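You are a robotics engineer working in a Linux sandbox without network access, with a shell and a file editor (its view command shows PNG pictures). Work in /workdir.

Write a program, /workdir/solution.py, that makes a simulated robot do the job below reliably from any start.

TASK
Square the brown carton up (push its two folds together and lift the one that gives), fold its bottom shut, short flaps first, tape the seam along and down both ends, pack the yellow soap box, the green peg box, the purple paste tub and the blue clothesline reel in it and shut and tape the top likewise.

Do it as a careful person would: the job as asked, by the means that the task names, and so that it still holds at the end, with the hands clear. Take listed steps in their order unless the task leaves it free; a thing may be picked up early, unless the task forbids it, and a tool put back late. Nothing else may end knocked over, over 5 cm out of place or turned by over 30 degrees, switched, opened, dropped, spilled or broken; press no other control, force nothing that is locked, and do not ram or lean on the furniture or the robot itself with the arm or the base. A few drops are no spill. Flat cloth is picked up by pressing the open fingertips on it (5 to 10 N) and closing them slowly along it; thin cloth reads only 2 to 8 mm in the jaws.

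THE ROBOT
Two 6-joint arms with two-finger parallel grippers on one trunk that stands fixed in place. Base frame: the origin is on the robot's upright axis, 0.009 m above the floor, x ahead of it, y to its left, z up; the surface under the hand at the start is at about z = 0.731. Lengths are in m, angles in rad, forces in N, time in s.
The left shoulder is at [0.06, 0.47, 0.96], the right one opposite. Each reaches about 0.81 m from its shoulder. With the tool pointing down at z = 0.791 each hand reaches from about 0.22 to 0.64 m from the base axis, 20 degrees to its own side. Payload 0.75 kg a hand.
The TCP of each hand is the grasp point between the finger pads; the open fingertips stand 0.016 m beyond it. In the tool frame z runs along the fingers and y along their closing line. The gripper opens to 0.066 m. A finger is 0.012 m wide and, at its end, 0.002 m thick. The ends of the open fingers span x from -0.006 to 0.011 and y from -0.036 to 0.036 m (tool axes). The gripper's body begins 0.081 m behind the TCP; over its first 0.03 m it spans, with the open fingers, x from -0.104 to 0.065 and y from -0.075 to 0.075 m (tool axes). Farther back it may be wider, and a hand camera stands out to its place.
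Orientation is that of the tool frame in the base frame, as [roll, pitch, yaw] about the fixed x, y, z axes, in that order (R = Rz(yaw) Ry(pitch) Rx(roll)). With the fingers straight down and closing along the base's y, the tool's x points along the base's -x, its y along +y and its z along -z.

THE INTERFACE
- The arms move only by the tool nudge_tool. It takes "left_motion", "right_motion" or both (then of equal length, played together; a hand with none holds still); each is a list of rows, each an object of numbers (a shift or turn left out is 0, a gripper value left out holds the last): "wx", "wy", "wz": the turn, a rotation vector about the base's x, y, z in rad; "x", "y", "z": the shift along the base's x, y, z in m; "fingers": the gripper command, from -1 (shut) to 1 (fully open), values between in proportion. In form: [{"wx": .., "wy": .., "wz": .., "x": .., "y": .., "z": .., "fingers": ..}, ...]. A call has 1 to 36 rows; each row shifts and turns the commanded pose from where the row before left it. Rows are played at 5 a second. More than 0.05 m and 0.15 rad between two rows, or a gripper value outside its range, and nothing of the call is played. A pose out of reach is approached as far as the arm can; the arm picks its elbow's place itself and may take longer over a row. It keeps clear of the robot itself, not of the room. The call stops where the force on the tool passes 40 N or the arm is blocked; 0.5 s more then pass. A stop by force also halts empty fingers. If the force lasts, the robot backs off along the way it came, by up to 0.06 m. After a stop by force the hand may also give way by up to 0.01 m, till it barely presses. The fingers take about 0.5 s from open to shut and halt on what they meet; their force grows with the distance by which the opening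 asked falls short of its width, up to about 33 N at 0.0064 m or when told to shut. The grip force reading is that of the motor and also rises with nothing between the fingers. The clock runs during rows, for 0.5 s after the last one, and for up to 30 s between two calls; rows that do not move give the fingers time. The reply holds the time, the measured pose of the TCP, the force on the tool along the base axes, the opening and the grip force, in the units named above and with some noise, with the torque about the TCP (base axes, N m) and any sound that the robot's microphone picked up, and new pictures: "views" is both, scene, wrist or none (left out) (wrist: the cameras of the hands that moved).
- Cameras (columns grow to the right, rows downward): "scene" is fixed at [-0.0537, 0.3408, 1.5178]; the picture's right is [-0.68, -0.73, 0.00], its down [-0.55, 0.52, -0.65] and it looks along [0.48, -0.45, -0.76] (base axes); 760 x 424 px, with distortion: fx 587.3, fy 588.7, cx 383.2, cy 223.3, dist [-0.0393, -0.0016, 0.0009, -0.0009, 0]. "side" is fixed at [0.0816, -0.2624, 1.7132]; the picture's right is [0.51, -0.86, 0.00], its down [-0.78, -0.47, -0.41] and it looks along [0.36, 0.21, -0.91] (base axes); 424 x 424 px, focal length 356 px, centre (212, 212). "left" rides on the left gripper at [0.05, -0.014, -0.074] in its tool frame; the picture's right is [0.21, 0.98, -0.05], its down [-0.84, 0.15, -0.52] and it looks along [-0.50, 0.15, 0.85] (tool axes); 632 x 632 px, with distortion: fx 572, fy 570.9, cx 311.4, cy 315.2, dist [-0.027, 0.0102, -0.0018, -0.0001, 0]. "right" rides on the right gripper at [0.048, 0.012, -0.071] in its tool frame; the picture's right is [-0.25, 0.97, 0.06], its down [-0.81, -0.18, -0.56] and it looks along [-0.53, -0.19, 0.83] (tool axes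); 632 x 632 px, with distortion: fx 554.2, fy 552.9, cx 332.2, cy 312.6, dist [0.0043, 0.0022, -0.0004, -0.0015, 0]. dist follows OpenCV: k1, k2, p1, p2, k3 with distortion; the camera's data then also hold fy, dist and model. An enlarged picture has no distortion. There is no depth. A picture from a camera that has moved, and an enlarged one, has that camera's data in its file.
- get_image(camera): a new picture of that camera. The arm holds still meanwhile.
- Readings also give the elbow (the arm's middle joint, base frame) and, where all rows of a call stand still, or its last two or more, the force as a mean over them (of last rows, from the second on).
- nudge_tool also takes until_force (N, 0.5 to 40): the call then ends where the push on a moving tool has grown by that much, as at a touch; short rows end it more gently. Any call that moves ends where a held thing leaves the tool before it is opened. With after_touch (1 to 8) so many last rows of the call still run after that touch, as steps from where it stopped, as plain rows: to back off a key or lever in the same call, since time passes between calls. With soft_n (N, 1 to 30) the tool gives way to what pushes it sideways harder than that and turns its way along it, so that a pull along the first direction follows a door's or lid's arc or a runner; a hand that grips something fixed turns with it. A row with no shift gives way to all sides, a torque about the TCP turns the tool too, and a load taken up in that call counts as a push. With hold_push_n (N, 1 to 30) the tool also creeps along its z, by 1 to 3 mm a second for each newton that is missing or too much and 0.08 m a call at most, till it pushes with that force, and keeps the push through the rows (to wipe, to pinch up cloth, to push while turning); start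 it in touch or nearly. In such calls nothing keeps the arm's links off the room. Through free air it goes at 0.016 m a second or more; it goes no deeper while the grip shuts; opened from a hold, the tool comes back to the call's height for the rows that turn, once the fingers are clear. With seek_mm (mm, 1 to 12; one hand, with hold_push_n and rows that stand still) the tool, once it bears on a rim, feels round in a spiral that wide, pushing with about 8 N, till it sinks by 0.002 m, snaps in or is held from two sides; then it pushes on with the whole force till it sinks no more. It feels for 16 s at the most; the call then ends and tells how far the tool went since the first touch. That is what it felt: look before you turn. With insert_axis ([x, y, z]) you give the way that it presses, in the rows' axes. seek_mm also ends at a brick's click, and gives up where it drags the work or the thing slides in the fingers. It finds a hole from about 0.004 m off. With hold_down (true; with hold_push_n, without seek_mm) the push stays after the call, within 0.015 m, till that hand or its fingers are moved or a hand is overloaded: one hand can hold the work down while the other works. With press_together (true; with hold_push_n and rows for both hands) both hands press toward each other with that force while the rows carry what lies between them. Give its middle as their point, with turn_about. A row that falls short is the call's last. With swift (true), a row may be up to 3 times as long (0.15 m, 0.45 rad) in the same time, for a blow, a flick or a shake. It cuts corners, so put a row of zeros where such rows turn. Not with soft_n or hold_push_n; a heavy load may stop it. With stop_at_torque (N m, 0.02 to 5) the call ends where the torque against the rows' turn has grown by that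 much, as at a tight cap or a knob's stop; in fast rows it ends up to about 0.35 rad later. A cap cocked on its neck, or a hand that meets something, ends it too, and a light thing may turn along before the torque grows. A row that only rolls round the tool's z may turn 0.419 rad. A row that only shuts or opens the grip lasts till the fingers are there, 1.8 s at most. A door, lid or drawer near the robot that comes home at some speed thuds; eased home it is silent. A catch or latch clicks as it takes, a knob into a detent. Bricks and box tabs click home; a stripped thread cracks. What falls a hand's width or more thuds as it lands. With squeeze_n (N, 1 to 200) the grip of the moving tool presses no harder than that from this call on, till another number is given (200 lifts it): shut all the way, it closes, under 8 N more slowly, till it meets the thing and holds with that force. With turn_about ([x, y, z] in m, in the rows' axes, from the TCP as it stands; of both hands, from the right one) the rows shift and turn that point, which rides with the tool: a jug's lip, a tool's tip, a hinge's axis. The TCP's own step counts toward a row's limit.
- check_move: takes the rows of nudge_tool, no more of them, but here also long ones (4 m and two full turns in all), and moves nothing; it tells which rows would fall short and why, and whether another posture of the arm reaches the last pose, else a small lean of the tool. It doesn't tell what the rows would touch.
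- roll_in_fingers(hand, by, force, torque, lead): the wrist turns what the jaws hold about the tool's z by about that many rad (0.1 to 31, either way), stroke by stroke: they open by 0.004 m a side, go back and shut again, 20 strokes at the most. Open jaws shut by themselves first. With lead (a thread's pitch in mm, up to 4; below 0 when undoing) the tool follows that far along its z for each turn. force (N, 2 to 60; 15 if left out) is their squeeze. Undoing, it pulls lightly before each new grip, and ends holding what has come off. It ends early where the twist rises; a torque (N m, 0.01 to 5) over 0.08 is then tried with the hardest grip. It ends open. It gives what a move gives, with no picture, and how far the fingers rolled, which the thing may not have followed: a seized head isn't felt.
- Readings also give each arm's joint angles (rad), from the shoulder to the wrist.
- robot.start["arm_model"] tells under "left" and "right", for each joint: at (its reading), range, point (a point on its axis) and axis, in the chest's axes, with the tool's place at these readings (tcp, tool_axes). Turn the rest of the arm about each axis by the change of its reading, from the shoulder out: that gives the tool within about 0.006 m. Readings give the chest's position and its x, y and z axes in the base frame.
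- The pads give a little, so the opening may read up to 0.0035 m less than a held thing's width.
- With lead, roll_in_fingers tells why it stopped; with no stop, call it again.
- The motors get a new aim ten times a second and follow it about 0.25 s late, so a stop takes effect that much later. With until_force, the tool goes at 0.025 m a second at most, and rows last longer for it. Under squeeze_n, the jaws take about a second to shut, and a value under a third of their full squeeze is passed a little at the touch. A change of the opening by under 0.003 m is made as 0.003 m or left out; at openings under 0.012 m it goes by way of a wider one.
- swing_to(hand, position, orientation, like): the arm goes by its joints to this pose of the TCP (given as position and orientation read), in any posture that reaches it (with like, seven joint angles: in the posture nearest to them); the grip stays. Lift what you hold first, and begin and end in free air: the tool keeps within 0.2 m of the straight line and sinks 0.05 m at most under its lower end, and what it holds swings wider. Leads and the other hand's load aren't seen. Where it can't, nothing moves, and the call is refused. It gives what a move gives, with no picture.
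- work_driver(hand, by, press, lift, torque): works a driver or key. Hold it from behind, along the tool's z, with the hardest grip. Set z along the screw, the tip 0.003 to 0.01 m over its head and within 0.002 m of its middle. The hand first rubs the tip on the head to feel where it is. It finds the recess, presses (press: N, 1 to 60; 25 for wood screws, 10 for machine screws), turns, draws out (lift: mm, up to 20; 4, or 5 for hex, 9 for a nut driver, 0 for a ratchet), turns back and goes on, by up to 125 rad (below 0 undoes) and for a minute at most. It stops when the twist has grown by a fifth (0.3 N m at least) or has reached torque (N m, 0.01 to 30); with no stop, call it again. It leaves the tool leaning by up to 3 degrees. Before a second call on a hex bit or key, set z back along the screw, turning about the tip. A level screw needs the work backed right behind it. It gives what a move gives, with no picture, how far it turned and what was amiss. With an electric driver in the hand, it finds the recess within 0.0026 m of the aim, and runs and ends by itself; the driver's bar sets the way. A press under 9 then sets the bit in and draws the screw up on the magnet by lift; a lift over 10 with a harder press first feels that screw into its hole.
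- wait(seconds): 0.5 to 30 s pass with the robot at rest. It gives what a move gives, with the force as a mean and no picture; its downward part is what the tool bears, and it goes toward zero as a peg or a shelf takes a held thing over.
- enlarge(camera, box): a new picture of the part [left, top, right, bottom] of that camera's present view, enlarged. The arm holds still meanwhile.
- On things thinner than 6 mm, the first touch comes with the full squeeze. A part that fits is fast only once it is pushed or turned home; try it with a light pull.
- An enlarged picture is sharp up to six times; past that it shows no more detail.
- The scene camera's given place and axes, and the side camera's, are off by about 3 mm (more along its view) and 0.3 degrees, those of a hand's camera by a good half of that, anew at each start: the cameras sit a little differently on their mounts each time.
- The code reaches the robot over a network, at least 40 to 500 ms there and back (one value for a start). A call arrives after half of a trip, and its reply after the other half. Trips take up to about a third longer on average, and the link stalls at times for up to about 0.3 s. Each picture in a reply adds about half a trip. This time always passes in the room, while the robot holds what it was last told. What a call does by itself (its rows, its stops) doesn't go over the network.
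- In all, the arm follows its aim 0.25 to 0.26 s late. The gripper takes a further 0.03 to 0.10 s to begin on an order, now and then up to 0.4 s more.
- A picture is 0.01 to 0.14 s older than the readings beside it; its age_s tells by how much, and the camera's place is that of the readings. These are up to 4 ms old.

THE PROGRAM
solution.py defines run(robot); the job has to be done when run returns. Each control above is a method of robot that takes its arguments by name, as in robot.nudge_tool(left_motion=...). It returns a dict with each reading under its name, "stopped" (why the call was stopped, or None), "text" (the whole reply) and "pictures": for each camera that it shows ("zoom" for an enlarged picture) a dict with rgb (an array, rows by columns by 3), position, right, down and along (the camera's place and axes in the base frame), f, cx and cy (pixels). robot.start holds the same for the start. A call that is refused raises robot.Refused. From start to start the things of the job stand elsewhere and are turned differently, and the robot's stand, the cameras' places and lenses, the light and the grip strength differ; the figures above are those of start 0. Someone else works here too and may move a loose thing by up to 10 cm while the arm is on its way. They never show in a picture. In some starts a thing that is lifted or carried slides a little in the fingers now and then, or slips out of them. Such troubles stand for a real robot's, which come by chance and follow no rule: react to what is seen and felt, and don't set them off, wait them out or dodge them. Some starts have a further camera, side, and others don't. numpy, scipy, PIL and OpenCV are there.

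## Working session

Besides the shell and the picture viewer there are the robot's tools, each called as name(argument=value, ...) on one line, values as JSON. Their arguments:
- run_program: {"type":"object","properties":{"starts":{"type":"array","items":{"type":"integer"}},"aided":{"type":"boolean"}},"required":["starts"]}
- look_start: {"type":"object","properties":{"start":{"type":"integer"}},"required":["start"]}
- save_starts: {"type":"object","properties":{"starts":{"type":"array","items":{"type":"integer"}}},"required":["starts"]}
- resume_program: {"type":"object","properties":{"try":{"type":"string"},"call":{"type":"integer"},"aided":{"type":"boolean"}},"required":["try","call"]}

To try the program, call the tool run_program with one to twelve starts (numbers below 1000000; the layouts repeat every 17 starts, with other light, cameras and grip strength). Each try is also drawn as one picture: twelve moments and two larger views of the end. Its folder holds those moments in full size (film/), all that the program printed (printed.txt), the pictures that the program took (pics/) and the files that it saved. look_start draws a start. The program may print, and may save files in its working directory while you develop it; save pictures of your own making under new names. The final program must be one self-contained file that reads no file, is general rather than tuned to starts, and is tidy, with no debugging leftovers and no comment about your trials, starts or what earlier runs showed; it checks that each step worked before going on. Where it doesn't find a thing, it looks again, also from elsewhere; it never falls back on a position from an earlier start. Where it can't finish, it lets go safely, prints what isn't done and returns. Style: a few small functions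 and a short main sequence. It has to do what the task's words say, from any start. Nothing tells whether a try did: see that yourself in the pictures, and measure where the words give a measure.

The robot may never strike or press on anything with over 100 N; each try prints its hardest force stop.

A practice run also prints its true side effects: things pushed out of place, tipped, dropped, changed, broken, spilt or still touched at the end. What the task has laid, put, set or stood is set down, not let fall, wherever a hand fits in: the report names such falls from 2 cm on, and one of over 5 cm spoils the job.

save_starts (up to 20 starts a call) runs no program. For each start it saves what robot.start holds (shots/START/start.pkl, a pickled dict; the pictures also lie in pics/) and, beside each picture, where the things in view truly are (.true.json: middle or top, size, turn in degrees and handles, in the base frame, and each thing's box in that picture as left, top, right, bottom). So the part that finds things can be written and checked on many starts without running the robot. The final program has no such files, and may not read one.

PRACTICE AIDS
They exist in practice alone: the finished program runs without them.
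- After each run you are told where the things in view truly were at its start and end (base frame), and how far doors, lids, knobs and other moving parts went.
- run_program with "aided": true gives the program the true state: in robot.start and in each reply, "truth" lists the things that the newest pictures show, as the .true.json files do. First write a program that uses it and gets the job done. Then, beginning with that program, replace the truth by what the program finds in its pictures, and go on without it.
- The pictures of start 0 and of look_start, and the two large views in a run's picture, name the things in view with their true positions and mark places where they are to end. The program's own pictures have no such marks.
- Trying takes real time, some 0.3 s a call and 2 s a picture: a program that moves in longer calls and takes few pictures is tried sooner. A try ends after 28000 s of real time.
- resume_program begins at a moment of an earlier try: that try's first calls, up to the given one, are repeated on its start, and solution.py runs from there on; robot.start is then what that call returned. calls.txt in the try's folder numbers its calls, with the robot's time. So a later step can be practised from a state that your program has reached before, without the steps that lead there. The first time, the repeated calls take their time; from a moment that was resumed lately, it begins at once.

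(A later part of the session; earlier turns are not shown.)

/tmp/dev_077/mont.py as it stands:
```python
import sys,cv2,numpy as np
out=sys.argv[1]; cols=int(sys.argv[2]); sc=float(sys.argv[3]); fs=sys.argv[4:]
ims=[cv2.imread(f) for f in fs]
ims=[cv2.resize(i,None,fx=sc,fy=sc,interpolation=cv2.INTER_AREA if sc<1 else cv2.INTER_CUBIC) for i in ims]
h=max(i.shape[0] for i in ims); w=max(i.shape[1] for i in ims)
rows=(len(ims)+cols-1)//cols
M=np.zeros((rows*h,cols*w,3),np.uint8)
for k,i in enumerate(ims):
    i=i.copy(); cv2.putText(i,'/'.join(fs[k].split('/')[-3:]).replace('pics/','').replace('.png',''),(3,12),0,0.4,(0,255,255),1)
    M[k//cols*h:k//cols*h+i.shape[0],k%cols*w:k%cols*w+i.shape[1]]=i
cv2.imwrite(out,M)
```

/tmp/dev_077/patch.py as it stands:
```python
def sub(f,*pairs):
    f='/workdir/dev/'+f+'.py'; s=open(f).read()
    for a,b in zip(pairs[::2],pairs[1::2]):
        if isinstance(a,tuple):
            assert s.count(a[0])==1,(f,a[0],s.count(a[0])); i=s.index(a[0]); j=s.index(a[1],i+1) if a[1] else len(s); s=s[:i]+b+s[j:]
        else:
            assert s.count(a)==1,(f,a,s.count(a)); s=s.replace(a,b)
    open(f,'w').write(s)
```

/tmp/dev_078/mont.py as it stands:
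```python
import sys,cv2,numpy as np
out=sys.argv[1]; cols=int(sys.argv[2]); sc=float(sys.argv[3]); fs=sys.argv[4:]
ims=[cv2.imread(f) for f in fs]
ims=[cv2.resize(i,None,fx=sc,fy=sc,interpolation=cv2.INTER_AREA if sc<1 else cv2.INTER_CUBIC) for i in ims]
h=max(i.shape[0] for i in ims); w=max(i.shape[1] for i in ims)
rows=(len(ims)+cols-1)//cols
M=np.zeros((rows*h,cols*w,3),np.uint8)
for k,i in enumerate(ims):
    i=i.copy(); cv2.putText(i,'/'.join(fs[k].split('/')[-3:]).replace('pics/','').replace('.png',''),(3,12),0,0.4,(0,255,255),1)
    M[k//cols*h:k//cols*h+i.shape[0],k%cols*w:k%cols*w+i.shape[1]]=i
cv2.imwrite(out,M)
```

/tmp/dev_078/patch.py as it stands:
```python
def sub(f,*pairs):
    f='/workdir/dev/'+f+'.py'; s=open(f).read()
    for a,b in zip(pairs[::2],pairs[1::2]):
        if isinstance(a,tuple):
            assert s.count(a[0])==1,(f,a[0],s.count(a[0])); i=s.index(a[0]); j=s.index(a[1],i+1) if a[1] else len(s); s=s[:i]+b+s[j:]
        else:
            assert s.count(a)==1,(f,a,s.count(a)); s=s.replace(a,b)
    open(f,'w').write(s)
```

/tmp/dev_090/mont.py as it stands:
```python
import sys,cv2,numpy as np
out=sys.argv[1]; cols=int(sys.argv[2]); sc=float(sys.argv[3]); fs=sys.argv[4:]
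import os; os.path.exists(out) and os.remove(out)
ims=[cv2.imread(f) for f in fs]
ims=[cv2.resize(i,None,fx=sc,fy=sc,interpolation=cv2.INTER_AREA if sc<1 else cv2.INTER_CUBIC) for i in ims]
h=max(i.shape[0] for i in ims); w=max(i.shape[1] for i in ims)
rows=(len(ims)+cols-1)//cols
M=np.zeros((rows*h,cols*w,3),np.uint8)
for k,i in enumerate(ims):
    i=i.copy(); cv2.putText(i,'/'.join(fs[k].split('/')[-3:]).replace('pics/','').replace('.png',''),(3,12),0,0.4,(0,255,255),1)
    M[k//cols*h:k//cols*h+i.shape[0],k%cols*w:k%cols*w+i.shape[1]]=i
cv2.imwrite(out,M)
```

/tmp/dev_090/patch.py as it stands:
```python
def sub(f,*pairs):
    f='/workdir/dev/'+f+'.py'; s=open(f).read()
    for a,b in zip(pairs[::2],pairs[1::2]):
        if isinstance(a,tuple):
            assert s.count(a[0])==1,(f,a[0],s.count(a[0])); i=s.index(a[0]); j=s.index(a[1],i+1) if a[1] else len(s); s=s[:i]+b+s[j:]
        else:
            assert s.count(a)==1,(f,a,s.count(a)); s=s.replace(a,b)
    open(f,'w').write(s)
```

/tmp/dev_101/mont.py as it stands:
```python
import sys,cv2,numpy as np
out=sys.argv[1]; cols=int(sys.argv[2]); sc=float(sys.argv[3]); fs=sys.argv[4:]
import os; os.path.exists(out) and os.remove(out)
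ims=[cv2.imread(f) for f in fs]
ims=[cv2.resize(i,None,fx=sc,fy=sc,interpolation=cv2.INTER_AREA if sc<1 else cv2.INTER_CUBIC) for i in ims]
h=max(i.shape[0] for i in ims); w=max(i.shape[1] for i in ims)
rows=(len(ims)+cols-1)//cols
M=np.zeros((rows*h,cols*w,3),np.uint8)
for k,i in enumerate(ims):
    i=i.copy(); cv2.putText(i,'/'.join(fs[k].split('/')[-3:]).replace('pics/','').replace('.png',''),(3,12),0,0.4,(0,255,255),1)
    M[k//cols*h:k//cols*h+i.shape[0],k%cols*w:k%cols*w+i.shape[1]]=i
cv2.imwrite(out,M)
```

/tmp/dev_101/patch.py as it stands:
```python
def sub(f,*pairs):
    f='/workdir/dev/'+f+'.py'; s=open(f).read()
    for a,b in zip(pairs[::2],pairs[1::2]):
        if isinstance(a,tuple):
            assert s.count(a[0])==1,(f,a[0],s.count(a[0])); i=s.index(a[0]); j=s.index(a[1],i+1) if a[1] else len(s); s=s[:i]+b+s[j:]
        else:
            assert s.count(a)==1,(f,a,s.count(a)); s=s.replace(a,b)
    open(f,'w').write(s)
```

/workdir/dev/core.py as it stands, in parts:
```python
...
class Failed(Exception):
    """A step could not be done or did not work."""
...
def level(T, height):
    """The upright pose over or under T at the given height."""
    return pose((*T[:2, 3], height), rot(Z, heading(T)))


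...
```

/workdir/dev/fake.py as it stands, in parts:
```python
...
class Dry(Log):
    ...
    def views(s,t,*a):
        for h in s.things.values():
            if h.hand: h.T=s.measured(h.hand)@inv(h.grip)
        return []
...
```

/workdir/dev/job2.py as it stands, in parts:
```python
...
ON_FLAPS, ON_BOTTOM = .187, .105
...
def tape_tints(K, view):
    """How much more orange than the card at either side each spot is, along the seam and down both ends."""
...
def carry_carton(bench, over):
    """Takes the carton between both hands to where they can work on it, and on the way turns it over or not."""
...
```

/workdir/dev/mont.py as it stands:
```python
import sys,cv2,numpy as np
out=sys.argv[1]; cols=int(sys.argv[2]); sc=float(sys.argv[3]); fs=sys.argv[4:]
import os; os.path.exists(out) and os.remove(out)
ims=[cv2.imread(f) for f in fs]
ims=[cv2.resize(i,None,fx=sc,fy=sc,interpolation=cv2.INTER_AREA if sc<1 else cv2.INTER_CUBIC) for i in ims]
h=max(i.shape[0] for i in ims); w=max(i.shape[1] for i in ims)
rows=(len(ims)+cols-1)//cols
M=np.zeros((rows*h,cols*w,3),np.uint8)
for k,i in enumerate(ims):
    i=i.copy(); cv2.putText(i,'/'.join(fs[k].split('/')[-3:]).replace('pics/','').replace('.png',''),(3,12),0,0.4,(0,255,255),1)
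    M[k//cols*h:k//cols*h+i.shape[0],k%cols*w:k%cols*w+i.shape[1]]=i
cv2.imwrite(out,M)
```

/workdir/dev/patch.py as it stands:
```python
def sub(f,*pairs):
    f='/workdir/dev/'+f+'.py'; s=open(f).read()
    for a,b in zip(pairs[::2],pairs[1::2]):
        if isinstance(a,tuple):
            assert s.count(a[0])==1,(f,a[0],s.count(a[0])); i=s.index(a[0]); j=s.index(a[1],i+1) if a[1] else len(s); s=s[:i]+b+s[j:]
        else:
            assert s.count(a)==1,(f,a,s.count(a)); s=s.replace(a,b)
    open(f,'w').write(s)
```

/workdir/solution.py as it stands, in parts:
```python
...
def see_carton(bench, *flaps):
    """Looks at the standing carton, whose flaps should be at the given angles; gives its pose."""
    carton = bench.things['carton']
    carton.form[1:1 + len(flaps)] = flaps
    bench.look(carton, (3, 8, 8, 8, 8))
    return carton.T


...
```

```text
truly, parts that move: brown carton left wall turns from 90 (shut) to 0 (open) degrees: 2 at the start, 2 to 135 on the way, 88.5 at the end; brown carton front bottom flap turns from 90 (shut) to 0 (open) degrees: 0 at the start, 0 to 90.3 on the way, 90 at the end; brown carton left bottom flap turns from 90 (shut) to 0 (open) degrees: 0 at the start, 0 to 97.7 on the way, 89.7 at the end; brown carton back wall turns from 90 (shut) to 0 (open) degrees: 178 at the start, 45 to 178 on the way, 91.5 at the end; brown carton back bottom flap turns from 90 (shut) to 0 (open) degrees: 0 at the start, -12.5 to 90.3 on the way, 90 at the end; brown carton front top flap turns from 90 (shut) to 0 (open) degrees: 0 at the start, -0.4 to 90.3 on the way, 90.2 at the end; brown carton left top flap turns from 90 (shut) to 0 (open) degrees: 0 at the start, 0 to 90 on the way, 90 at the end; brown carton back top flap turns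 from 90 (shut) to 0 (open) degrees: 0 at the start, -0.2 to 90.3 on the way, 90.2 at the end

start 111: the program ran to its end; ended at 1781 s after 939 calls; force stops 0; side effects: none; picture: runs/131_start111/film.png
truly, at the start (base frame, m): brown carton middle [0.383, -0.171, 0.741], turned -106.0 degrees; yellow soap box middle [0.514, 0.088, 0.767], turned 103.0 degrees; brown carton inside top [0.34, -0.158, 0.828], turned -106.0 degrees; green peg box middle [0.41, 0.095, 0.769], turned 127.0 degrees; purple paste tub middle [0.335, 0.171, 0.769], turned 105.0 degrees; blue clothesline reel middle [0.337, 0.067, 0.77], turned 125.0 degrees; goods board middle [0.414, 0.088, 0.745], turned 82.0 degrees; brown carton left wall middle [0.392, -0.137, 0.748], turned to 2.0 degrees (shut 90.0, open 0.0); brown carton left bottom flap middle [0.306, -0.112, 0.748], turned to 0.0 degrees (shut 90.0, open 0.0); brown carton front bottom flap middle [0.293, -0.145, 0.741], turned to 0.0 degrees (shut 90.0, open 0.0); brown carton back wall middle [0.336, -0.334, 0.751], turned to 178.0 degrees (shut 90.0, open 0.0); brown carton left top flap middle [0.479, -0.161, 0.748], turned to 0.0 degrees (shut 90.0, open 0.0); brown carton front top flap middle [0.473, -0.196, 0.741], turned to 0.0 degrees (shut 90.0, open 0.0); brown carton back bottom flap middle [0.246, -0.308, 0.751], turned to 0.0 degrees (shut 90.0, open 0.0); brown carton back top flap middle [0.427, -0.36, 0.751], turned to 0.0 degrees (shut 90.0, open 0.0); carton leaflet middle [0.665, -0.288, 0.872], turned -97.0 degrees
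truly, at the end (base frame, m): brown carton middle [0.474, -0.18, 0.792], turned -71.0 degrees; yellow soap box middle [0.328, -0.163, 0.762], turned -68.0 degrees; brown carton inside top [0.392, -0.208, 0.747], turned -71.0 degrees; green peg box middle [0.409, -0.141, 0.764], turned 106.0 degrees; purple paste tub middle [0.434, -0.215, 0.763], turned -104.0 degrees; blue clothesline reel middle [0.358, -0.238, 0.764], turned 138.0 degrees; red tape gun middle [0.306, -0.556, 0.768], turned -47.0 degrees; brown carton right top flap middle [0.417, -0.286, 0.835], turned to 93.9 degrees (shut 90.0, open 0.0); brown carton right wall middle [0.432, -0.326, 0.792], turned to 88.0 degrees (shut 90.0, open 0.0); brown carton left wall middle [0.353, -0.095, 0.792], turned to 88.0 degrees (shut 90.0, open 0.0); goods board middle [0.414, 0.088, 0.745], turned 82.0 degrees; brown carton left top flap middle [0.369, -0.136, 0.838], turned to 90.0 degrees (shut 90.0, open 0.0); brown carton back top flap middle [0.352, -0.227, 0.842], turned to 90.2 degrees (shut 90.0, open 0.0); brown carton back wall middle [0.311, -0.241, 0.791], turned to 92.0 degrees (shut 90.0, open 0.0); brown carton right bottom flap middle [0.417, -0.286, 0.745], turned to 89.7 degrees (shut 90.0, open 0.0); brown carton left bottom flap middle [0.369, -0.136, 0.745], turned to 89.7 degrees (shut 90.0, open 0.0)
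truly, parts that move: brown carton left wall turns from 90 (shut) to 0 (open) degrees: 2 at the start, 2 to 134.2 on the way, 88 at the end; brown carton left bottom flap turns from 90 (shut) to 0 (open) degrees: 0 at the start, 0 to 101.9 on the way, 89.7 at the end; brown carton front bottom flap turns from 90 (shut) to 0 (open) degrees: 0 at the start, 0 to 90.3 on the way, 90 at the end; brown carton back wall turns from 90 (shut) to 0 (open) degrees: 178 at the start, 45.8 to 178 on the way, 92 at the end; brown carton left top flap turns from 90 (shut) to 0 (open) degrees: 0 at the start, 0 to 102.1 on the way, 90 at the end; brown carton front top flap turns from 90 (shut) to 0 (open) degrees: 0 at the start, -1.3 to 90.3 on the way, 90.2 at the end; brown carton back bottom flap turns from 90 (shut) to 0 (open) degrees: 0 at the start, -10.2 to 90.3 on the way, 90 at the end; brown carton back top flap turns from 90 (shut) to 0 (open) degrees: 0 at the start, -0.7 to 90.3 on the way, 90.2 at the end

start 112: the program ran to its end; ended at 1942 s after 894 calls; force stops 0; side effects: none; picture: runs/131_start112/film.png
truly, at the start (base frame, m): brown carton middle [0.373, -0.131, 0.745], turned -88.0 degrees; yellow soap box middle [0.299, 0.107, 0.773], turned 97.0 degrees; brown carton inside top [0.329, -0.133, 0.832], turned -88.0 degrees; green peg box middle [0.377, 0.131, 0.775], turned 104.0 degrees; purple paste tub middle [0.476, 0.108, 0.773], turned -38.0 degrees; blue clothesline reel middle [0.441, 0.171, 0.773], turned 173.0 degrees; goods board middle [0.392, 0.115, 0.749], turned -82.0 degrees; brown carton left wall middle [0.372, -0.096, 0.752], turned to 2.0 degrees (shut 90.0, open 0.0); brown carton left bottom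 flap middle [0.282, -0.1, 0.752], turned to 0.0 degrees (shut 90.0, open 0.0); brown carton left top flap middle [0.462, -0.092, 0.752], turned to 0.0 degrees (shut 90.0, open 0.0); brown carton front bottom flap middle [0.28, -0.135, 0.745], turned to 0.0 degrees (shut 90.0, open 0.0); brown carton back bottom flap middle [0.287, -0.305, 0.755], turned to 0.0 degrees (shut 90.0, open 0.0); brown carton back wall middle [0.381, -0.301, 0.755], turned to 178.0 degrees (shut 90.0, open 0.0); brown carton front top flap middle [0.467, -0.127, 0.745], turned to 0.0 degrees (shut 90.0, open 0.0); brown carton back top flap middle [0.474, -0.297, 0.755], turned to 0.0 degrees (shut 90.0, open 0.0)
truly, at the end (base frame, m): brown carton middle [0.481, -0.212, 0.796], turned -73.0 degrees; yellow soap box middle [0.336, -0.192, 0.768], turned 107.0 degrees; brown carton inside top [0.398, -0.237, 0.751], turned -73.0 degrees; green peg box middle [0.419, -0.167, 0.77], turned -73.0 degrees; purple paste tub middle [0.448, -0.241, 0.767], turned -13.0 degrees; blue clothesline reel middle [0.359, -0.266, 0.766], turned -146.0 degrees; goods board middle [0.392, 0.116, 0.749], turned -82.0 degrees; red tape gun middle [0.443, -0.603, 0.772], turned 23.0 degrees; brown carton right top flap middle [0.42, -0.315, 0.839], turned to 94.8 degrees (shut 90.0, open 0.0); brown carton right wall middle [0.433, -0.356, 0.796], turned to 88.1 degrees (shut 90.0, open 0.0); brown carton left wall middle [0.364, -0.122, 0.796], turned to 88.1 degrees (shut 90.0, open 0.0); brown carton left top flap middle [0.378, -0.163, 0.843], turned to 90.0 degrees (shut 90.0, open 0.0); brown carton back top flap middle [0.358, -0.254, 0.846], turned to 90.2 degrees (shut 90.0, open 0.0); brown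 carton back wall middle [0.316, -0.266, 0.796], turned to 91.9 degrees (shut 90.0, open 0.0); brown carton right bottom flap middle [0.42, -0.315, 0.749], turned to 89.7 degrees (shut 90.0, open 0.0); brown carton left bottom flap middle [0.378, -0.163, 0.749], turned to 89.7 degrees (shut 90.0, open 0.0)
truly, parts that move: brown carton left wall turns from 90 (shut) to 0 (open) degrees: 2 at the start, 2 to 134.1 on the way, 88.1 at the end; brown carton left bottom flap turns from 90 (shut) to 0 (open) degrees: 0 at the start, 0 to 103.1 on the way, 89.7 at the end; brown carton left top flap turns from 90 (shut) to 0 (open) degrees: 0 at the start, 0 to 97.6 on the way, 90 at the end; brown carton front bottom flap turns from 90 (shut) to 0 (open) degrees: 0 at the start, 0 to 90.3 on the way, 90 at the end; brown carton back bottom flap turns from 90 (shut) to 0 (open) degrees: 0 at the start, -10.6 to 90.3 on the way, 90 at the end; brown carton back wall turns from 90 (shut) to 0 (open) degrees: 178 at the start, 45.9 to 178 on the way, 91.9 at the end; brown carton front top flap turns from 90 (shut) to 0 (open) degrees: 0 at the start, -0.5 to 90.3 on the way, 90.3 at the end; brown carton back top flap turns from 90 (shut) to 0 (open) degrees: 0 at the start, -1.2 to 90.3 on the way, 90.2 at the end

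start 113: the program ran to its end; ended at 1298 s after 734 calls; force stops 2, the hardest at 58 N; side effects: none; picture: runs/131_start113/film.png
truly, at the start (base frame, m): brown carton middle [0.413, -0.245, 0.739], turned -103.0 degrees; yellow soap box middle [0.559, -0.01, 0.767], turned -66.0 degrees; brown carton inside top [0.369, -0.235, 0.826], turned -103.0 degrees; green peg box middle [0.476, -0.008, 0.769], turned 117.0 degrees; purple paste tub middle [0.393, -0.045, 0.769], turned 87.0 degrees; blue clothesline reel middle [0.398, 0.056, 0.767], turned 97.0 degrees; brown carton left wall middle [0.42, -0.211, 0.746], turned to 2.0 degrees (shut 90.0, open 0.0); brown carton left bottom flap middle [0.333, -0.191, 0.746], turned to 0.0 degrees (shut 90.0, open 0.0); brown carton front bottom flap middle [0.321, -0.224, 0.739], turned to 0.0 degrees (shut 90.0, open 0.0); brown carton left top flap middle [0.508, -0.23, 0.746], turned to 0.0 degrees (shut 90.0, open 0.0); brown carton back wall middle [0.375, -0.411, 0.749], turned to 178.0 degrees (shut 90.0, open 0.0); brown carton front top flap middle [0.504, -0.265, 0.739], turned to 0.0 degrees (shut 90.0, open 0.0); brown carton back bottom flap middle [0.284, -0.39, 0.749], turned to 0.0 degrees (shut 90.0, open 0.0); brown carton back top flap middle [0.467, -0.431, 0.749], turned to 0.0 degrees (shut 90.0, open 0.0); brown carton right wall middle [0.368, -0.445, 0.742], turned to 2.0 degrees (shut 90.0, open 0.0); brown carton right bottom flap middle [0.28, -0.425, 0.742], turned to -0.0 degrees (shut 90.0, open 0.0)
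truly, at the end (base frame, m): brown carton middle [0.341, -0.316, 0.874], turned -56.0 degrees; yellow soap box middle [0.559, -0.01, 0.767], turned -66.0 degrees; brown carton inside top [0.412, -0.267, 0.918], turned -56.0 degrees; green peg box middle [0.425, -0.187, 0.945], turned 130.0 degrees; purple paste tub middle [0.393, -0.045, 0.769], turned 87.0 degrees; blue clothesline reel middle [0.398, 0.056, 0.767], turned 97.0 degrees; brown carton right bottom flap middle [0.459, -0.333, 0.917], turned to 94.2 degrees (shut 90.0, open 0.0); brown carton right wall middle [0.483, -0.369, 0.873], turned to 88.3 degrees (shut 90.0, open 0.0); brown carton front bottom flap middle [0.376, -0.292, 0.924], turned to 90.2 degrees (shut 90.0, open 0.0); brown carton back bottom flap middle [0.451, -0.246, 0.924], turned to 90.3 degrees (shut 90.0, open 0.0); brown carton back wall middle [0.487, -0.222, 0.873], turned to 91.7 degrees (shut 90.0, open 0.0); brown carton left bottom flap middle [0.368, -0.205, 0.92], turned to 90.0 degrees (shut 90.0, open 0.0); brown carton right top flap middle [0.482, -0.37, 0.784], turned to 0.0 degrees (shut 90.0, open 0.0); brown carton left wall middle [0.345, -0.169, 0.873], turned to 88.3 degrees (shut 90.0, open 0.0); brown carton front top flap middle [0.341, -0.316, 0.78], turned to -0.1 degrees (shut 90.0, open 0.0); goods board middle [0.476, -0.012, 0.744], turned 80.0 degrees
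truly, parts that move: brown carton left wall turns from 90 (shut) to 0 (open) degrees: 2 at the start, 2 to 133.3 on the way, 88.3 at the end; brown carton left bottom flap turns from 90 (shut) to 0 (open) degrees: 0 at the start, 0 to 102.2 on the way, 90 at the end; brown carton front bottom flap turns from 90 (shut) to 0 (open) degrees: 0 at the start, -0.2 to 90.3 on the way, 90.2 at the end; brown carton left top flap turns from 90 (shut) to 0 (open) degrees: 0 at the start, 0 to 0 on the way, -0 at the end; brown carton back wall turns from 90 (shut) to 0 (open) degrees: 178 at the start, 46.7 to 178 on the way, 91.7 at the end; brown carton front top flap turns from 90 (shut) to 0 (open) degrees: 0 at the start, -10.5 to 2.8 on the way, -0.1 at the end; brown carton back bottom flap turns from 90 (shut) to 0 (open) degrees: 0 at the start, -11.4 to 90.3 on the way, 90.3 at the end; brown carton back top flap turns from 90 (shut) to 0 (open) degrees: 0 at the start, -1 to 17.5 on the way, 5.1 at the end
Stopped because the peg box is not to be seen. Not done: packing the soap box; packing the peg box; packing the paste tub; packing the clothesline reel; folding the top shut; taping the top
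```

View /workdir/runs/131_start113/film.png

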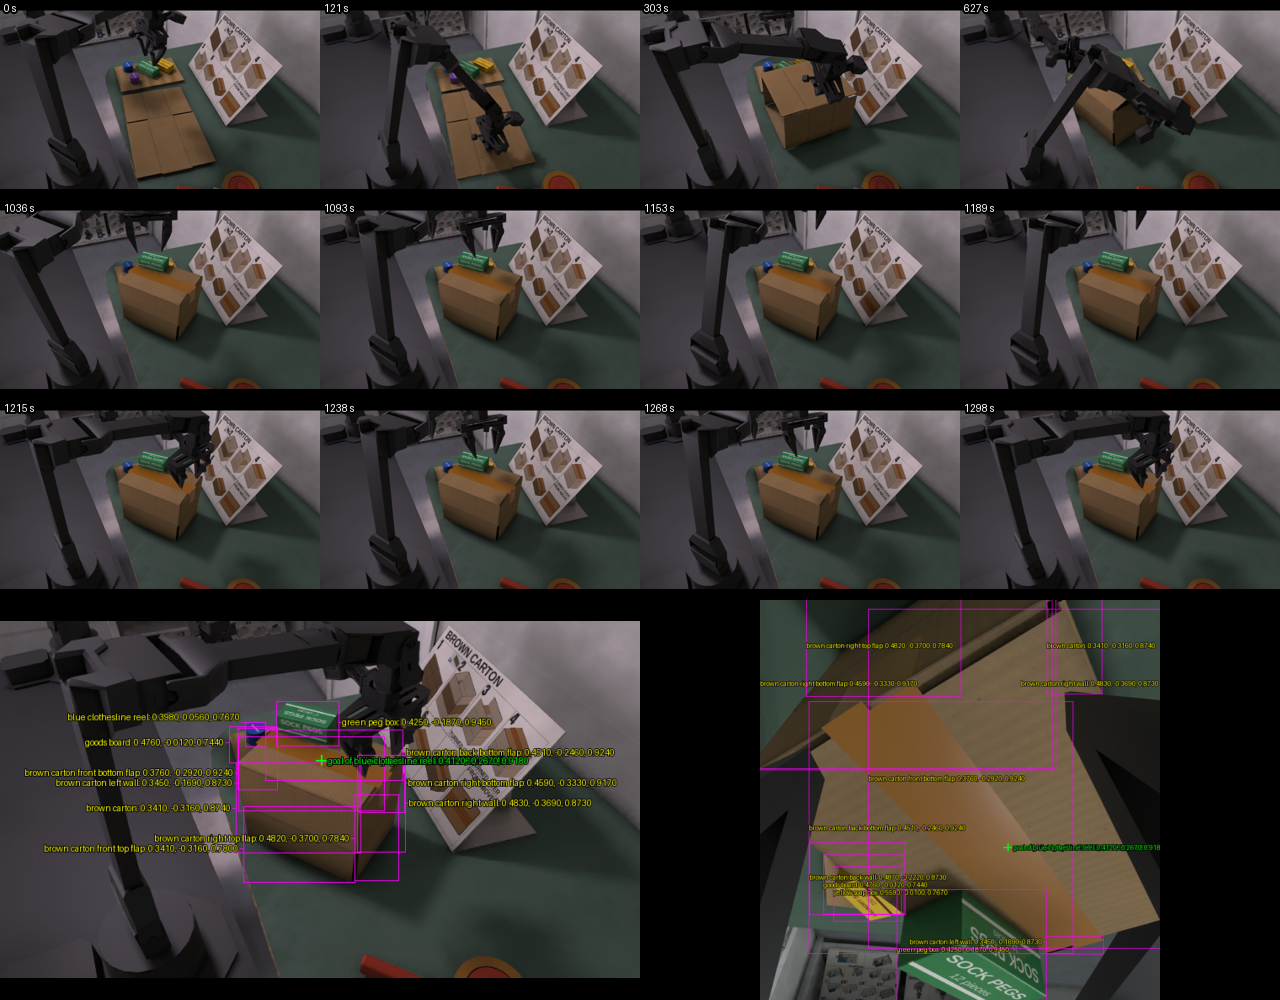

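View /workdir/runs/131_start104/film.png

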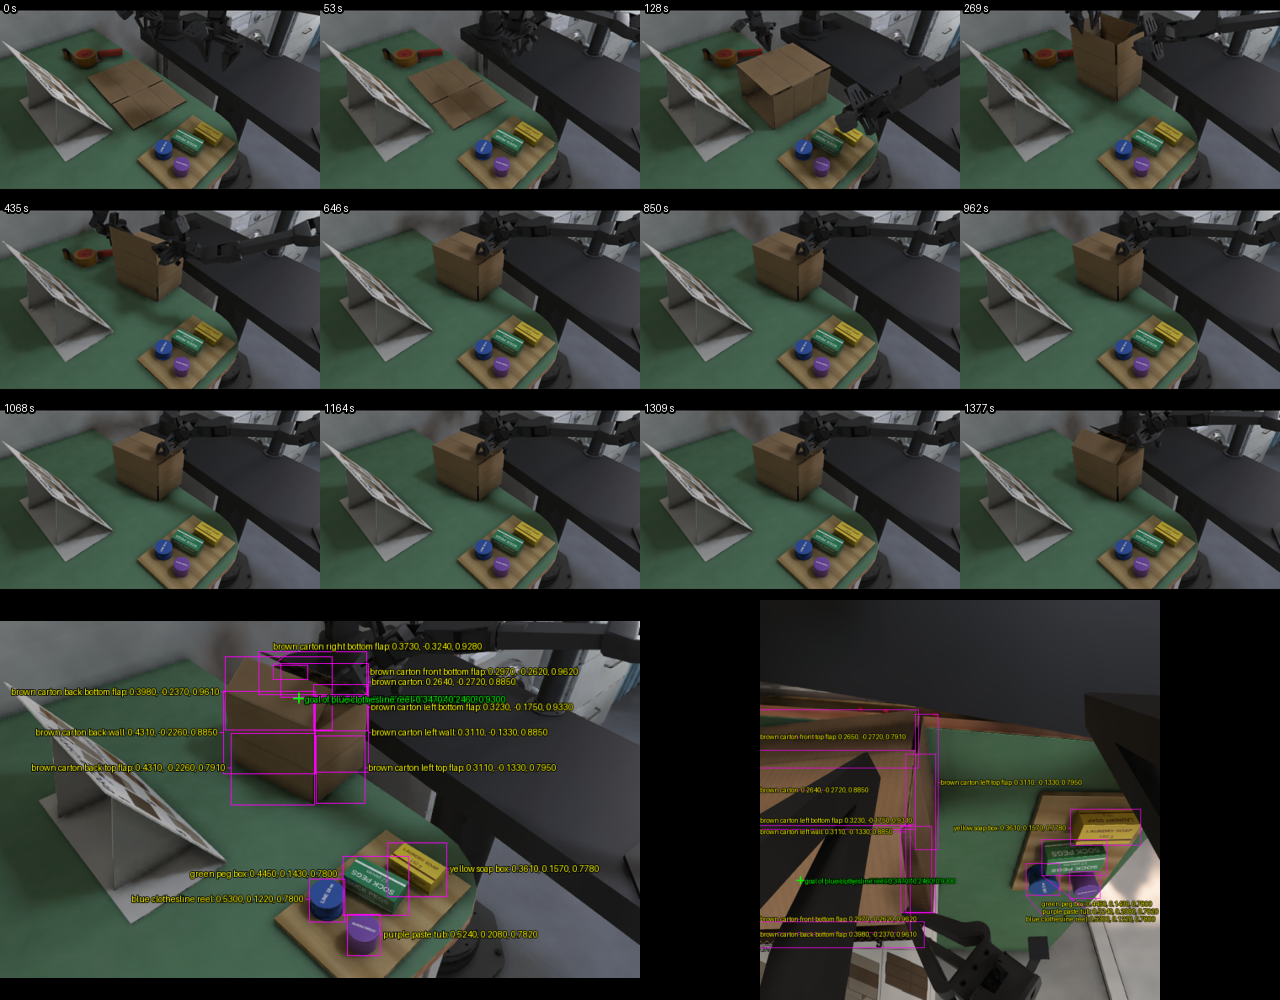

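```bash
cd /workdir; df -h . | tail -1; ls runs/131_start113/pics | grep png | tr '\n' ' ' | sed 's/\.png//g' | cut -c1-3000; echo; ls runs/131_start104/pics | grep png | tr '\n' ' ' | sed 's/\.png//g' | cut -c1-1500; cat dev/pic.py
```

```text
/dev/vda        252G  8.6G   73G  11% /
000_left 000_right 000_scene 000_side 003_scene 004_side 005_right 009_left 012_left 017_left 019_left 022_left 024_left 027_right 031_right 034_right 036_right 039_right 041_right 042_zoom 043_zoom 046_scene 047_side 048_left 049_right 051_scene 052_side 053_left 054_scene 055_right 056_left 057_side 058_zoom 059_zoom 060_left 064_zoom 065_zoom 066_left 067_right 074_scene 075_side 076_left 077_right 078_zoom 079_zoom 080_left 082_zoom 083_zoom 084_left 092_scene 093_side 094_left 095_zoom 096_zoom 097_left 098_right 100_zoom 101_zoom 102_left 103_right 110_scene 111_side 112_left 113_right 114_zoom 115_zoom 116_left 117_right 119_zoom 120_zoom 121_left 122_right 129_scene 130_side 131_left 132_right 133_zoom 134_zoom 135_left 136_right 145_zoom 146_zoom 147_left 177_scene 178_side 179_left 180_right 184_zoom 185_zoom 186_left 187_right 193_zoom 194_zoom 195_left 196_right 198_zoom 199_zoom 200_left 201_right 205_zoom 206_zoom 207_left 208_right 209_zoom 210_zoom 211_left 212_right 237_zoom 238_zoom 239_left 240_right 267_zoom 268_zoom 269_left 289_zoom 290_zoom 291_left 292_right 319_zoom 320_zoom 321_right 337_zoom 338_zoom 339_left 340_right 341_zoom 343_zoom 344_left 345_right 349_zoom 350_zoom 351_left 352_right 360_zoom 361_zoom 362_left 363_right 369_zoom 370_zoom 371_left 372_right 373_zoom 374_zoom 375_left 382_zoom 383_zoom 384_left 385_zoom 386_zoom 387_left 388_right 398_zoom 399_zoom 400_left 401_zoom 402_zoom 403_left 404_right 412_zoom 413_zoom 414_left 415_right 416_zoom 417_zoom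 418_left 441_zoom 442_zoom 443_right 447_zoom 448_zoom 449_right 455_zoom 456_zoom 457_right 461_zoom 462_zoom 463_left 464_right 465_zoom 466_zoom 467_left 468_right 472_zoom 473_zoom 474_left 475_right 476_zoom 477_zoom 478_left 479_right 482_zoom 483_zoom 484_left 485_right 486_zoom 487_zoom 488_left 489_right 490_zoom 491_zoom 492_left 493_right 498_scene 499_side 500_left 501_right 503_zoom 504_zoom 505_left 506_right 512_zoom 513_zoom 514_left 515_right 517_zoom 518_zoom 519_left 520_right 531_scene 532_side 533_left 534_right 536_scene 537_side 538_left 539_right 541_zoom 542_zoom 543_left 544_right 550_zoom 551_zoom 552_left 553_right 554_zoom 555_zoom 556_left 558_zoom 559_zoom 560_right 570_zoom 571_zoom 572_left 573_right 574_scene 575_side 576_left 577_right 578_zoom 579_zoom 580_left 581_right 585_scene 586_side 587_left 588_right 590_scene 591_side 592_left 593_right 596_scene 597_side 598_left 599_right 601_scene 602_side 603_left 604_right 606_scene 607_side 608_left 609_right 613_scene 614_side 615_left 616_right 618_scene 619_side 620_left 621_right 623_scene 624_side 625_left 626_right 628_scene 629_side 630_left 631_right 633_scene 634_side 635_left 636_right 640_scene 641_side 642_left 643_right 645_scene 646_side 647_left 648_right 650_scene 651_side 652_left 653_right 655_scene 656_side 657_left 658_right 660_scene 661_side 662_left 663_right 667_scene 668_side 669_left 670_right 672_scene 673_side 674_left 675_right 677_scene 678_

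000_left 000_right 000_scene 000_side 003_scene 004_side 005_right 009_left 011_left 016_left 022_left 024_left 027_left 029_right 032_right 035_right 037_right 040_right 042_right 043_zoom 044_zoom 047_scene 048_side 049_left 050_right 053_scene 054_side 055_left 056_scene 057_right 058_left 059_side 060_zoom 061_zoom 062_left 069_zoom 070_zoom 071_left 104_scene 105_side 106_left 107_right 111_zoom 112_zoom 113_left 114_right 120_zoom 121_zoom 122_left 123_right 125_zoom 126_zoom 127_left 128_right 132_zoom 133_zoom 134_left 135_right 136_zoom 137_zoom 138_left 139_right 164_zoom 165_zoom 166_left 167_right 193_zoom 194_zoom 195_left 214_zoom 215_zoom 216_left 217_right 243_zoom 244_zoom 245_right 260_zoom 261_zoom 262_left 263_right 264_zoom 266_zoom 267_left 268_right 272_zoom 273_zoom 274_left 275_right 284_zoom 285_zoom 286_left 287_right 295_zoom 296_zoom 297_left 302_scene 303_side 304_left 305_right 307_scene 308_side 309_left 310_right 312_scene 313_side 314_left 315_right 317_scene 318_side 319_right 321_zoom 322_zoom 323_left 324_right 328_scene 329_side 330_right 333_scene 334_side 335_left 336_right 338_scene 339_side 340_left 341_right 343_scene 344_side 345_right 347_zoom 348_zoom 349_left 350_right 353_scene 354_side 355_right 358_scene 359_side 360_left 361_right 363_scene 364_side 365_left 366_right 368_scene 369_side 370_right 372_zoom 373_zoom 374_left 375_right 378_scene 379_side 380_right 383_scene 384_side 385_left 386_right 388_scene 389_side 390_left
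"""pic.py out cols scale RUN:call ... : montage of the pictures taken at calls"""
import sys,glob,subprocess
def path(run,n):
    d=glob.glob(f'/workdir/runs/{run}')[0]; c=[int(l.split()[0]) for l in open(d+'/calls.txt') if 'get_image' in l or 'enlarge' in l]
    f=sorted([p for p in glob.glob(d+'/pics/*.png') if not p.split('/')[-1].startswith('000_')],key=lambda p:int(p.split('/')[-1].split('_')[0]))
    return f[min(range(len(c)),key=lambda i:abs(c[i]-int(n)))]
if __name__=='__main__':
    subprocess.run(['python3','/workdir/dev/mont.py',*sys.argv[1:4],*[path(a.split(':')[0],n) for a in sys.argv[4:] for n in a.split(':')[1].split(',')]])
```

```bash
cd /workdir && P=runs/131_start113/pics; python3 dev/mont.py /tmp/m.png 4 0.42 $P/476_zoom.png $P/482_zoom.png $P/483_zoom.png $P/484_left.png $P/498_scene.png $P/499_side.png $P/500_left.png $P/501_right.png $P/503_zoom.png $P/512_zoom.png $P/514_left.png $P/515_right.png; P=runs/131_start104/pics;  python3 dev/mont.py /tmp/m2.png 4 0.42 $P/272_zoom.png $P/273_zoom.png $P/284_zoom.png $P/285_zoom.png $P/287_right.png $P/295_zoom.png $P/296_zoom.png $P/303_side.png; sed -n '476,520p' runs/131_start113/calls.txt | awk '{printf "%s:%s:%s ", $1,$2,substr($4,1,3)}'; echo; sed -n '272,302p' runs/131_start104/calls.txt | awk '{printf "%s:%s:%s ", $1,$2,substr($4,1,3)}'
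```

```text
476:956.2:enl 477:956.6:enl 478:957.0:get 479:957.5:get 480:958.8:nud 481:960.2:nud 482:961.6:nud 483:962.5:nud 484:963.5:nud 485:964.8:nud 486:966.8:nud 487:968.2:nud 488:972.0:nud 489:979.5:nud 490:979.8:get 491:980.2:get 492:980.6:get 493:981.0:get 494:986.2:nud 495:986.4:get 496:986.8:get 497:987.2:get 498:987.5:get 499:998.0:nud 500:998.3:enl 501:998.7:enl 502:999.1:get 503:999.5:get 504:1001.7:nud 505:1003.2:nud 506:1004.3:nud 507:1006.7:nud 508:1008.4:nud 509:1008.8:enl 510:1009.1:enl 511:1009.6:get 512:1010.0:get 513:1010.6:enl 514:1011.0:enl 515:1011.3:get 516:1017.1:nud 517:1017.3:enl 518:1017.7:enl 519:1018.1:get 520:1019.3:nud 
272:624.9:get 273:625.0:get 274:625.1:get 275:646.1:nud 276:646.1:get 277:646.2:get 278:646.4:get 279:646.5:get 280:671.7:nud 281:671.8:get 282:671.9:get 283:672.0:get 284:688.5:nud 285:695.4:enl 286:695.5:enl 287:695.6:get 288:695.8:get 289:702.5:nud 290:708.6:nud 291:708.7:get 292:708.8:get 293:708.9:get 294:729.9:nud 295:735.1:nud 296:735.2:get 297:735.3:get 298:735.4:get 299:735.6:get 300:756.2:nud 301:756.3:get 302:756.4:get 
```

View /tmp/m.png

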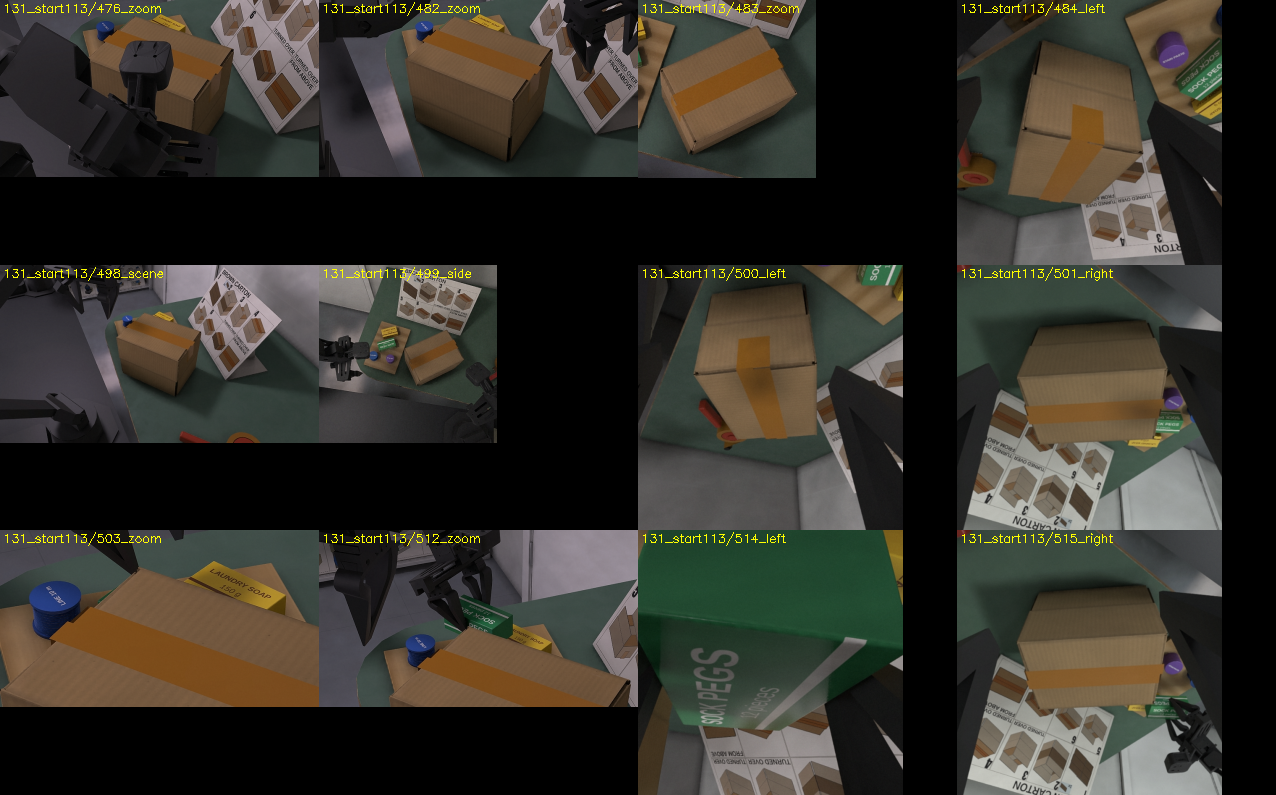

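View /tmp/m2.png

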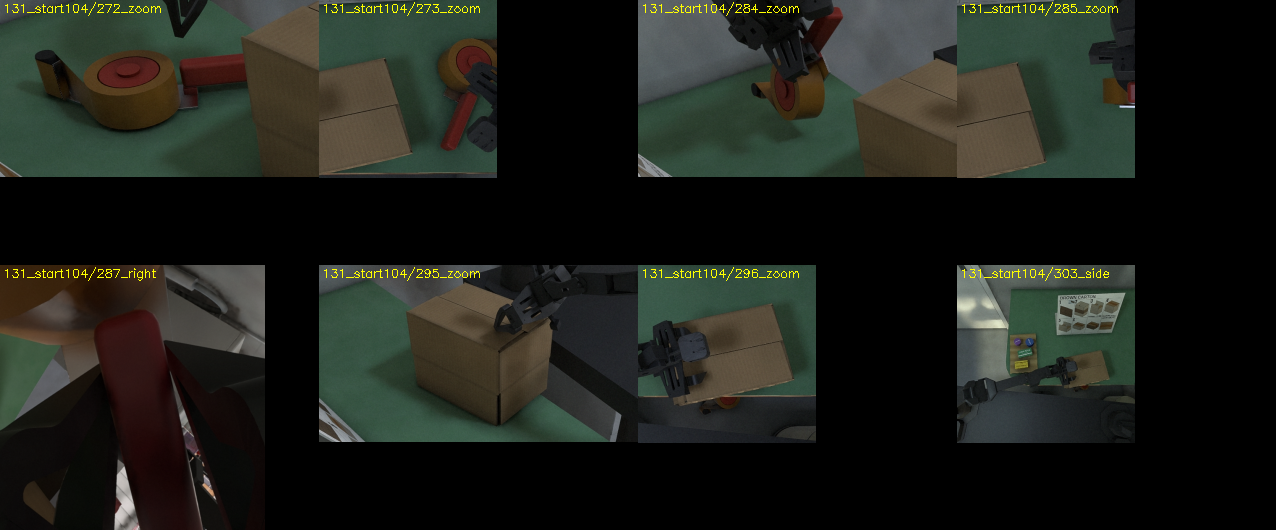

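```bash
cd /workdir/dev && cp job2.py job2_131.py && cp core.py core_131.py && cat > p.py <<'E'
from patch import sub
sub('job2', '''def turn_upright(bench):
    carton = bench.things['carton']
    if not carton.form[5]:
        bench.outcomes = [(carton.T, *carton.form), (level(carton.T, bench.table + ON_BOTTOM), 0, 0, 0, 0, 0, 90)]
        carry_carton(bench, True)
''', '''def is_bottom_up(bench):
    """The carton's outline is the same either way up, so this is told by whether tape is seen on top."""
    carton = bench.things['carton']
    K = level(carton.T, bench.table + ON_FLAPS)
    bottom_up = np.mean(taped_spots(bench, K)) > .3
    if bottom_up and carton.form[5]:
        carton.T, carton.form[1:] = K, (90, 90, 90, 90, 0)
    elif not (bottom_up or carton.form[5]):
        carton.T, carton.form[1:] = level(K, bench.table + ON_BOTTOM), (0, 0, 0, 0, 90)
    return bottom_up


def turn_upright(bench):
    carton, untouched = bench.things['carton'], not bench.outcomes
    bench.outcomes = [(carton.T, *carton.form)]
    if untouched or is_bottom_up(bench):
        carry_carton(bench, True)
    if is_bottom_up(bench):
        raise Failed('the carton has not turned over')
''', '''def is_taped(bench):
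    """Looks at both ends, from more places if need be, till tape has been seen at every spot."""
    carton, tints = bench.things['carton'], 0
''', '''def taped_spots(bench, K):
    seen = np.max([tape_tints(K, view) for view in bench.views(bench.things['carton'])], 0) > .14  # dev
    print('   taped', seen.mean().round(2)); return seen  # dev
    return np.max([tape_tints(K, view) for view in bench.views(bench.things['carton'])], 0) > .14


def is_taped(bench):
    """Looks at both ends, from more places if need be, till tape has been seen at every spot."""
    carton, taped = bench.things['carton'], False
''')
E
python3 p.py; grep -n -A18 "^def is_taped" job2.py | tail -10
```

```text
518-        print('   tint', *np.int32(tints * 100))  # dev
519-        if tints.min() > .14:
520-            return True
521-    return False
522-
523-
524-def tape(bench, rest):
525-    """Tapes the upper seam unless an earlier attempt has done so, and lays the gun at `rest`."""
526-    if bench.arms['left'].holds_seam or not is_taped(bench):
527-        keep_in_reach(bench)
```

```bash
cd /workdir/dev && cat > p.py <<'E'
from patch import sub
sub('job2', '''        K = see_carton(bench, 90, 90, 90)
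        tints = np.maximum(tints, np.max([tape_tints(K, view) for view in bench.views(carton)], 0))
        print('   tint', *np.int32(tints * 100))  # dev
        if tints.min() > .14:
''', '''        taped |= taped_spots(bench, see_carton(bench, 90, 90, 90))
        if taped.all():
''')
E
python3 p.py; cd ..; dev/stub 6 2 0
```

```text
(no output)
```

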